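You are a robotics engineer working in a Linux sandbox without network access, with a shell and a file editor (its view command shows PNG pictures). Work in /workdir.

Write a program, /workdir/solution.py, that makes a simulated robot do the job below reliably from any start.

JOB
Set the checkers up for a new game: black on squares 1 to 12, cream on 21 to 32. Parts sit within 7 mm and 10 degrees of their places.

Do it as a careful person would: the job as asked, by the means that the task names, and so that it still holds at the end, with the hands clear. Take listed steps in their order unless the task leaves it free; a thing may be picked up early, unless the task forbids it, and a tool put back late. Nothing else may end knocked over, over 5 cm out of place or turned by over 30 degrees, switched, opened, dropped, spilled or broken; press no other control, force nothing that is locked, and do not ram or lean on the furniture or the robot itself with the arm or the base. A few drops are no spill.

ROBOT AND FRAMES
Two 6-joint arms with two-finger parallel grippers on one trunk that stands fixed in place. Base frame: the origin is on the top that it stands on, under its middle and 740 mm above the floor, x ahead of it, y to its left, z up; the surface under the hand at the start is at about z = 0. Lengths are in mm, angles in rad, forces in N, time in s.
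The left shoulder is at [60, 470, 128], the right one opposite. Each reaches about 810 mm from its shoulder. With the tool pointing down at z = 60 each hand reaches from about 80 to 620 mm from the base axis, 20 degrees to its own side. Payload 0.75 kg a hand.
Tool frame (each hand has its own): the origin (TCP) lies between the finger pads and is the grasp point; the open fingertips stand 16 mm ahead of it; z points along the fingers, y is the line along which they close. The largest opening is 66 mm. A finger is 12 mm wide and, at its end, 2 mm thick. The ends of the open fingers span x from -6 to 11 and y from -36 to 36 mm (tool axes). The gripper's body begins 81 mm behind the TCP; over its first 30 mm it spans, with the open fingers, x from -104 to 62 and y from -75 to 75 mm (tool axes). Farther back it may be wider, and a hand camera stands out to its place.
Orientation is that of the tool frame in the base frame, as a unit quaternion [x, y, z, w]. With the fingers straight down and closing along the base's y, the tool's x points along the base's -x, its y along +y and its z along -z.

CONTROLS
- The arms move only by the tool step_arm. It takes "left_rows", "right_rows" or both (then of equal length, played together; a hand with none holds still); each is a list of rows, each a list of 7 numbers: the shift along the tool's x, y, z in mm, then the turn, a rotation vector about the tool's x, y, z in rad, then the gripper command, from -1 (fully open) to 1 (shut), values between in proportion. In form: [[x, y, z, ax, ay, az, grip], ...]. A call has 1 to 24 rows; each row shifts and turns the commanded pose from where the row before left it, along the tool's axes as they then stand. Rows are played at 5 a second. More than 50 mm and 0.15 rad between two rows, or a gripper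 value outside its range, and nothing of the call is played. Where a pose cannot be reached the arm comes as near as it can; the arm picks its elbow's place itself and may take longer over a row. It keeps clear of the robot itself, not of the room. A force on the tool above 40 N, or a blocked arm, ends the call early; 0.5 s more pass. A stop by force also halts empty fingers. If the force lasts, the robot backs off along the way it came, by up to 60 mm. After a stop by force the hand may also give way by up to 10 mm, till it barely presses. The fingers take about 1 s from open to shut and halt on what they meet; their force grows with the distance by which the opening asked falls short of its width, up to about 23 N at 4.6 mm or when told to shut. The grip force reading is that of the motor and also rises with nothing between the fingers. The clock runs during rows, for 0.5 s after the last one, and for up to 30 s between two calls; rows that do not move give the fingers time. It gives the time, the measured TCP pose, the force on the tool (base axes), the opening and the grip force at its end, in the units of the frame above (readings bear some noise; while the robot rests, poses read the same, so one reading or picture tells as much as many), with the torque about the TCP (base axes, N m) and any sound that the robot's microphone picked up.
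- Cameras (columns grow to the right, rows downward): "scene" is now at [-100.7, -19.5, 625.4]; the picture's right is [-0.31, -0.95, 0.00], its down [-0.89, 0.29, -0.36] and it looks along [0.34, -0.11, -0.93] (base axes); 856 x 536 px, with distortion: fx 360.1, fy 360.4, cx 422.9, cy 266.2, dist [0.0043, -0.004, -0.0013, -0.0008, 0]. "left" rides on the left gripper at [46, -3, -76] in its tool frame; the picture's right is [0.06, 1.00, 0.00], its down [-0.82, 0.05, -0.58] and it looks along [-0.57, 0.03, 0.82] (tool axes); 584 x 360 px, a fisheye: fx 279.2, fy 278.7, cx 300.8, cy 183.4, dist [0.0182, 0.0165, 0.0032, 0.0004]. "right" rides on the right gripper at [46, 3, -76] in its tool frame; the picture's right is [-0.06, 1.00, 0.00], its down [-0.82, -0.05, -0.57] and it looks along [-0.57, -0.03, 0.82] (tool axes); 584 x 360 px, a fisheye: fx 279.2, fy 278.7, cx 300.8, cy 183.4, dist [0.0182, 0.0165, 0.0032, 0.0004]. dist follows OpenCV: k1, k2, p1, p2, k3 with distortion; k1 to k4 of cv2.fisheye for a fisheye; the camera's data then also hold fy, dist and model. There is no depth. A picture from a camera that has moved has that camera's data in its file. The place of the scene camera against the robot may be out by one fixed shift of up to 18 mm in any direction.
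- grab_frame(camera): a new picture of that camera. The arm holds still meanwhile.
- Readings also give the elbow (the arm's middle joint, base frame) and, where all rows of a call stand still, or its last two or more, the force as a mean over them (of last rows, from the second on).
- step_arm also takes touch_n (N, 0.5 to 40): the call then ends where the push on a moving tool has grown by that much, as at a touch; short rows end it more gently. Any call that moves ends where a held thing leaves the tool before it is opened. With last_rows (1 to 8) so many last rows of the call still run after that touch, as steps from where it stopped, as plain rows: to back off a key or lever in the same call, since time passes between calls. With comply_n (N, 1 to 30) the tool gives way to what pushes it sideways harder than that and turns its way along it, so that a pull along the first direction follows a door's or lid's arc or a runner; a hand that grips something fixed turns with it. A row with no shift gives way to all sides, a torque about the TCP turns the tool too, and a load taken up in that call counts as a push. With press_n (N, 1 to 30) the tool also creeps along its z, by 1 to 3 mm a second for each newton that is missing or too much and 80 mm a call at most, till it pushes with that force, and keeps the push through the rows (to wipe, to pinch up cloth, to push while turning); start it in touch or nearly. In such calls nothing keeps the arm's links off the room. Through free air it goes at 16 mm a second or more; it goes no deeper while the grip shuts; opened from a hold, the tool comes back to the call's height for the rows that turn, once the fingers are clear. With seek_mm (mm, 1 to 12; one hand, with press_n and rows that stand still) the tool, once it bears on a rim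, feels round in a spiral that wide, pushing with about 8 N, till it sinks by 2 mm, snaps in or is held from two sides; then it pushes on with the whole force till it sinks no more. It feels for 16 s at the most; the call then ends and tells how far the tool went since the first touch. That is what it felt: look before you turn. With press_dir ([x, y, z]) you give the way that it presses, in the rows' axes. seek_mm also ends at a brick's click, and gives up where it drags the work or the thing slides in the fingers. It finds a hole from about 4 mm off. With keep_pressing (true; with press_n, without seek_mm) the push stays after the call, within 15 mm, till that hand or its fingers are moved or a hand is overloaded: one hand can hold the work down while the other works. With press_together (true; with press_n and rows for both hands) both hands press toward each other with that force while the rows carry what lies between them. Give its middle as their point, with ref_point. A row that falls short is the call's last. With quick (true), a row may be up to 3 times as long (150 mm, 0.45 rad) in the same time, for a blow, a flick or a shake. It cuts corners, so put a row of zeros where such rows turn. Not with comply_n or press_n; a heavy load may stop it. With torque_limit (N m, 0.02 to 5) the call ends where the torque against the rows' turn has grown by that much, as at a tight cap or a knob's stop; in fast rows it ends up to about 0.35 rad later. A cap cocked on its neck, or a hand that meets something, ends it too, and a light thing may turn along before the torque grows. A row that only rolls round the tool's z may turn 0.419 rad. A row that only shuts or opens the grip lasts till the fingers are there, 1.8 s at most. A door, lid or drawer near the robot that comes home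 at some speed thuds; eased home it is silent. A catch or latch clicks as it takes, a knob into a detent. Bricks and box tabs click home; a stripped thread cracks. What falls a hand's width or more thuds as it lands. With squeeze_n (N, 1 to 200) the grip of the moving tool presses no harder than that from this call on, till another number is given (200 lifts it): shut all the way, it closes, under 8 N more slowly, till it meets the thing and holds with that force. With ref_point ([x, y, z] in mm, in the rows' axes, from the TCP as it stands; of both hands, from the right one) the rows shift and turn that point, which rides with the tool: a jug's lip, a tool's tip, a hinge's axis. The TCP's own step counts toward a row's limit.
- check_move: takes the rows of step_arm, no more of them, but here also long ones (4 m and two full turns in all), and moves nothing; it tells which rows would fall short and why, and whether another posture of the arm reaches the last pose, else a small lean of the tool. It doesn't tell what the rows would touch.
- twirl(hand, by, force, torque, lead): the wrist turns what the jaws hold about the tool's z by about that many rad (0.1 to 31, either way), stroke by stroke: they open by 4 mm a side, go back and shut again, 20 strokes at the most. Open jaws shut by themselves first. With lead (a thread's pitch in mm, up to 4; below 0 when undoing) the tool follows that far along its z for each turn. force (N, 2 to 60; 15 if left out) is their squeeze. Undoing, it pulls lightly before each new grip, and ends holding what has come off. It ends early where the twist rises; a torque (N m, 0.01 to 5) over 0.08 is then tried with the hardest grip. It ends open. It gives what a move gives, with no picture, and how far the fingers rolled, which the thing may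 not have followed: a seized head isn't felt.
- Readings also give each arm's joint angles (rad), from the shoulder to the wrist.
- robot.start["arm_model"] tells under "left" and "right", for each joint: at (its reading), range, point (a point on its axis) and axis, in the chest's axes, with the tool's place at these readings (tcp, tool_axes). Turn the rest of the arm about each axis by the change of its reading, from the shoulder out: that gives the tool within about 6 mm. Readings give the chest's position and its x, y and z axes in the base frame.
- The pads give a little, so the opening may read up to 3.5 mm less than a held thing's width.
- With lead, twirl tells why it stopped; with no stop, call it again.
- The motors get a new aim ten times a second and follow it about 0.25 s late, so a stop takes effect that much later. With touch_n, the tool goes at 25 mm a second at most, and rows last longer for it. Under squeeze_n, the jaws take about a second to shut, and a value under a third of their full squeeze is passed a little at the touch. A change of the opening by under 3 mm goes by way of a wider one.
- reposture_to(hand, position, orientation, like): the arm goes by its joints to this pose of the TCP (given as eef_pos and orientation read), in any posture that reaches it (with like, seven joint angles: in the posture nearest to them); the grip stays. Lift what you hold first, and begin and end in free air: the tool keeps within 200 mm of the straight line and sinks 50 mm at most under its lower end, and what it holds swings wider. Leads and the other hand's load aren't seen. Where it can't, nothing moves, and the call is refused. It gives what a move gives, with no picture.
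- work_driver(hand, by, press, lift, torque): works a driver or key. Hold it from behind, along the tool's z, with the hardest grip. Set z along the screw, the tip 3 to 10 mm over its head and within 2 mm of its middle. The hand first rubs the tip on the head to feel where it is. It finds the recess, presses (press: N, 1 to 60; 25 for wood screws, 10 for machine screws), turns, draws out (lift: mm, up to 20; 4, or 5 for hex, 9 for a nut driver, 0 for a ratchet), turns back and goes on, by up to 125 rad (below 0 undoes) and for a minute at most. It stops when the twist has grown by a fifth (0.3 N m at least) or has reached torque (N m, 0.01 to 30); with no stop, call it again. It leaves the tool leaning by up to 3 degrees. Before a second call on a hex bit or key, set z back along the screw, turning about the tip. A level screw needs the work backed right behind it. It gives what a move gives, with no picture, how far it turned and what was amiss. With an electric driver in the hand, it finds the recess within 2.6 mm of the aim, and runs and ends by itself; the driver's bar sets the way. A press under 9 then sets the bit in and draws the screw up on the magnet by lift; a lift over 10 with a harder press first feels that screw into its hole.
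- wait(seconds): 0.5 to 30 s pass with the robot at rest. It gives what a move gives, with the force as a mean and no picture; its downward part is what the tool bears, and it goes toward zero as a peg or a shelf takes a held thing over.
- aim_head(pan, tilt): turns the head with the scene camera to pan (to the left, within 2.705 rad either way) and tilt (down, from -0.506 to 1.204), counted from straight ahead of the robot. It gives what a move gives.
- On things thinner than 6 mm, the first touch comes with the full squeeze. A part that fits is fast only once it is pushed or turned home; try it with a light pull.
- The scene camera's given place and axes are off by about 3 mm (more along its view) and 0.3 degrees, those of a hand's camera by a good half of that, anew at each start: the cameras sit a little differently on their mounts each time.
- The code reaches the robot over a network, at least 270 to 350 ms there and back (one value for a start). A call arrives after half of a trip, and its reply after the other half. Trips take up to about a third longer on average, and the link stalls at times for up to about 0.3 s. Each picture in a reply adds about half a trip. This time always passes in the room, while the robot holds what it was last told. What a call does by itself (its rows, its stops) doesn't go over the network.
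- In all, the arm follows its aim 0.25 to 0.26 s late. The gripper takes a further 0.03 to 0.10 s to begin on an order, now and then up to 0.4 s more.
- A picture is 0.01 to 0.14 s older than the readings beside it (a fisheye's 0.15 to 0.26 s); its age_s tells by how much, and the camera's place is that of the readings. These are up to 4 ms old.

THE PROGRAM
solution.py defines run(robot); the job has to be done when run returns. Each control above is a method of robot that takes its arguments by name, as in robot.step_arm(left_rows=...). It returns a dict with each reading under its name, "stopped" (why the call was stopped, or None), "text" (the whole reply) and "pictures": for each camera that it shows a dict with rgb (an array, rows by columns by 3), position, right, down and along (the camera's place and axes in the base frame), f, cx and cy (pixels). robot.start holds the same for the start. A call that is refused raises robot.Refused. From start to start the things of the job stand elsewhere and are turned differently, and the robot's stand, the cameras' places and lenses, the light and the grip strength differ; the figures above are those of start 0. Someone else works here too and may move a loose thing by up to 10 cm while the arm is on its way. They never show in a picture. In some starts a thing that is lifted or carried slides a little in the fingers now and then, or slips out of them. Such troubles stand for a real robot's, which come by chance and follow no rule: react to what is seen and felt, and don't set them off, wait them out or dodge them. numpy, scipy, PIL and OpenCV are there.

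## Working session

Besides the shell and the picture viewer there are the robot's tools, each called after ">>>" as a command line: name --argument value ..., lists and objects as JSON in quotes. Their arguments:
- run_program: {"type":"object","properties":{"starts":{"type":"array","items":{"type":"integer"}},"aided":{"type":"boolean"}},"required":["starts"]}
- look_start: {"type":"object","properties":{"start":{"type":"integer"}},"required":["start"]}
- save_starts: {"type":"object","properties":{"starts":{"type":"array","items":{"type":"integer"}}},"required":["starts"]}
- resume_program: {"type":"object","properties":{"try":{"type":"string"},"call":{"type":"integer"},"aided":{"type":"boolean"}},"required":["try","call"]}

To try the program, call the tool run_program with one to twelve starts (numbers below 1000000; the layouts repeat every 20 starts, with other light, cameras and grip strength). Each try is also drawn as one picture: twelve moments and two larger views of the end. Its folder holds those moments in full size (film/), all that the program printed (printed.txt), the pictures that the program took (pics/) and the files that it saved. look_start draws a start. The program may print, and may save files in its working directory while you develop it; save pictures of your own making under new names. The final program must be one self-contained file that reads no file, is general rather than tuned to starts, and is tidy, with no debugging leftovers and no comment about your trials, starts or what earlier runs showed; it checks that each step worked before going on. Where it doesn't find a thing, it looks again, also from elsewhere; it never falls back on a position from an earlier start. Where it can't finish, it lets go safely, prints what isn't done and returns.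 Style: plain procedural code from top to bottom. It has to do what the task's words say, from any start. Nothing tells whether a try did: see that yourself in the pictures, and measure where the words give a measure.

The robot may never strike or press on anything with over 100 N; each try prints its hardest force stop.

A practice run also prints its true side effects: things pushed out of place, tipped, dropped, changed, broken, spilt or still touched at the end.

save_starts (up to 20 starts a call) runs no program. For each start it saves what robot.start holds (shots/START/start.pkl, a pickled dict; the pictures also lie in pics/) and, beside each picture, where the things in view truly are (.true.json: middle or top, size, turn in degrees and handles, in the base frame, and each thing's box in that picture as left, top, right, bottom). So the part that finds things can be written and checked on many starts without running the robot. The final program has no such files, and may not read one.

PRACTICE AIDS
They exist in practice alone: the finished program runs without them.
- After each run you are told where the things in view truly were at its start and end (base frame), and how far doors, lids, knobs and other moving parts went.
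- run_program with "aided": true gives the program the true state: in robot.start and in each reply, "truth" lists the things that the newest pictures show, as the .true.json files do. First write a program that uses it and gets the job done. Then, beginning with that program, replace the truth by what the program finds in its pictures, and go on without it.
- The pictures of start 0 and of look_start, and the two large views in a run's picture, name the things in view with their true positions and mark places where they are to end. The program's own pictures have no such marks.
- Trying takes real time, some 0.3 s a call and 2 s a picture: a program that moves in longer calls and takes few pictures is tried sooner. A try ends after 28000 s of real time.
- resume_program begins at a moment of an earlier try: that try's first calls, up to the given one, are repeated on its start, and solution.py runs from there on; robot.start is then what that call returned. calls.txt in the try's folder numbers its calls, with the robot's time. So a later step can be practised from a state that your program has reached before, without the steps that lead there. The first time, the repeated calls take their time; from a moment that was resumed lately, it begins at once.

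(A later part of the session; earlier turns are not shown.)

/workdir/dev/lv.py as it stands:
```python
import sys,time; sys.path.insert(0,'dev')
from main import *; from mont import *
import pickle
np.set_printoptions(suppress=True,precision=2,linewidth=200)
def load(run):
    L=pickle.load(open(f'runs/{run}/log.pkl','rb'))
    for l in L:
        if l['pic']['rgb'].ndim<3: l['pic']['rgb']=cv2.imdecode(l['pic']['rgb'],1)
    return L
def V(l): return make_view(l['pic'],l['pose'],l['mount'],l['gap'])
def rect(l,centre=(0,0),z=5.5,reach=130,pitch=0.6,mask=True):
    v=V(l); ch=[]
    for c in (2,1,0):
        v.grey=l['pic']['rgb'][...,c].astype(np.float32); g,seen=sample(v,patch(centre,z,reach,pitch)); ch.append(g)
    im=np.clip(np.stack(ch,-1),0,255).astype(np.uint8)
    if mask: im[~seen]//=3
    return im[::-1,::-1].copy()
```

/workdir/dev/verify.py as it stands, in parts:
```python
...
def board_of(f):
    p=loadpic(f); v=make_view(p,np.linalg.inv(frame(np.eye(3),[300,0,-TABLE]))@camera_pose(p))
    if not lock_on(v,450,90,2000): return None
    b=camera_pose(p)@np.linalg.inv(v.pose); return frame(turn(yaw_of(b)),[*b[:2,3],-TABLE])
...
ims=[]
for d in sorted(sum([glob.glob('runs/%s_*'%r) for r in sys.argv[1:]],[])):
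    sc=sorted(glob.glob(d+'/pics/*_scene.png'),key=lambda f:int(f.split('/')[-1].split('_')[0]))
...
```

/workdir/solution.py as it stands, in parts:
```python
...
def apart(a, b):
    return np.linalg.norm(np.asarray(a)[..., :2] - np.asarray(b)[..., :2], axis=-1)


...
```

View /workdir/pics/a.png

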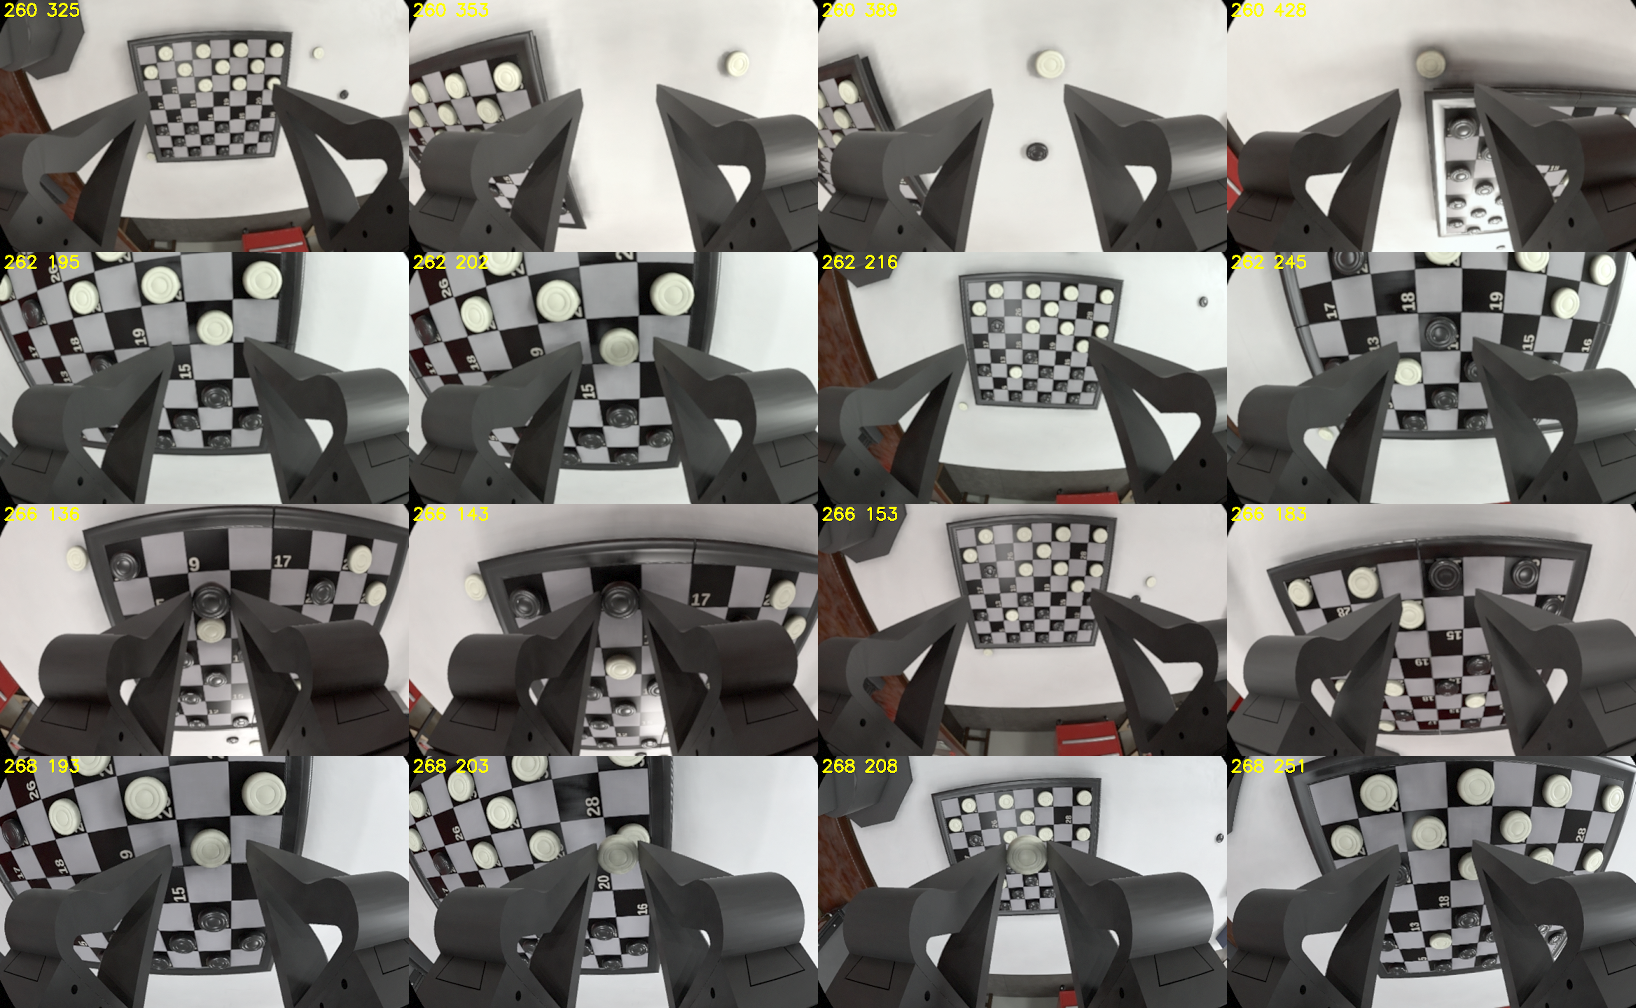

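```bash
cd /workdir && python - <<'EOF'
src=open('dev/verify.py').read().split('ims=[]')[0]
exec(src)
sc=sorted(glob.glob('runs/062_start268/pics/*_scene.png'))[1:]
B=[board_of(f) for f in sc]
print([(f[-13:-10],round(float(apart(b[:3,3],B[0][:3,3])))) for f,b in zip(sc,B)])
EOF
sed "s#runs/%s_\*#runs/%s#" dev/verify.py > dev/verify1.py && python dev/verify1.py '052_start25[4-9]' | cut -c1-110
cmp solution.py runs/062_start269/solution.py && echo "solution.py is the tested file"; grep -nE "open\(|pickle|truth|import " solution.py; grep -n "print(" solution.py
```

```text
[('006', 0), ('254', 33), ('384', 43), ('452', 43), ('501', 27)]
052_start254 views 8 men 24 wrong [] max from print 3.5, from lattice 2.5 min face 0.27 board moved 2 mm -0.5 
052_start255 views 8 men 24 wrong [] max from print 3.4, from lattice 3.4 min face 0.26 board moved 9 mm -1.7 
052_start256 views 8 men 24 wrong [] max from print 3.5, from lattice 2.9 min face 0.29 board moved 3 mm -1.2 
052_start257 views 8 men 24 wrong [] max from print 3.4, from lattice 3.0 min face 0.27 board moved 4 mm -0.4 
052_start258 views 8 men 24 wrong [] max from print 3.7, from lattice 3.2 min face 0.26 board moved 16 mm 1.7 
052_start259 views 8 men 24 wrong [] max from print 3.4, from lattice 2.9 min face 0.21 board moved 4 mm -0.3 
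solution.py is the tested file
12:from types import SimpleNamespace
14:import cv2
15:import numpy as np
16:from scipy.optimize import least_squares
17:from scipy.spatial.transform import Rotation
736:def footprint(hand, place, yaw, height):
745:    fingers = footprint(hand, place, yaw, MAN_HEIGHT)
752:        return extent(footprint(hand, place, yaw, RIM - TABLE)).min() - BOARD
753:    return FIELD - extent(footprint(hand, place, yaw, RIM)).max()
1030:        print("The left arm does not withdraw; it may be in the way.")
1032:        print("Not done: the board is not to be seen.")
1043:    print("Not done: %s." % left if left else "The checkers are set up.")
```

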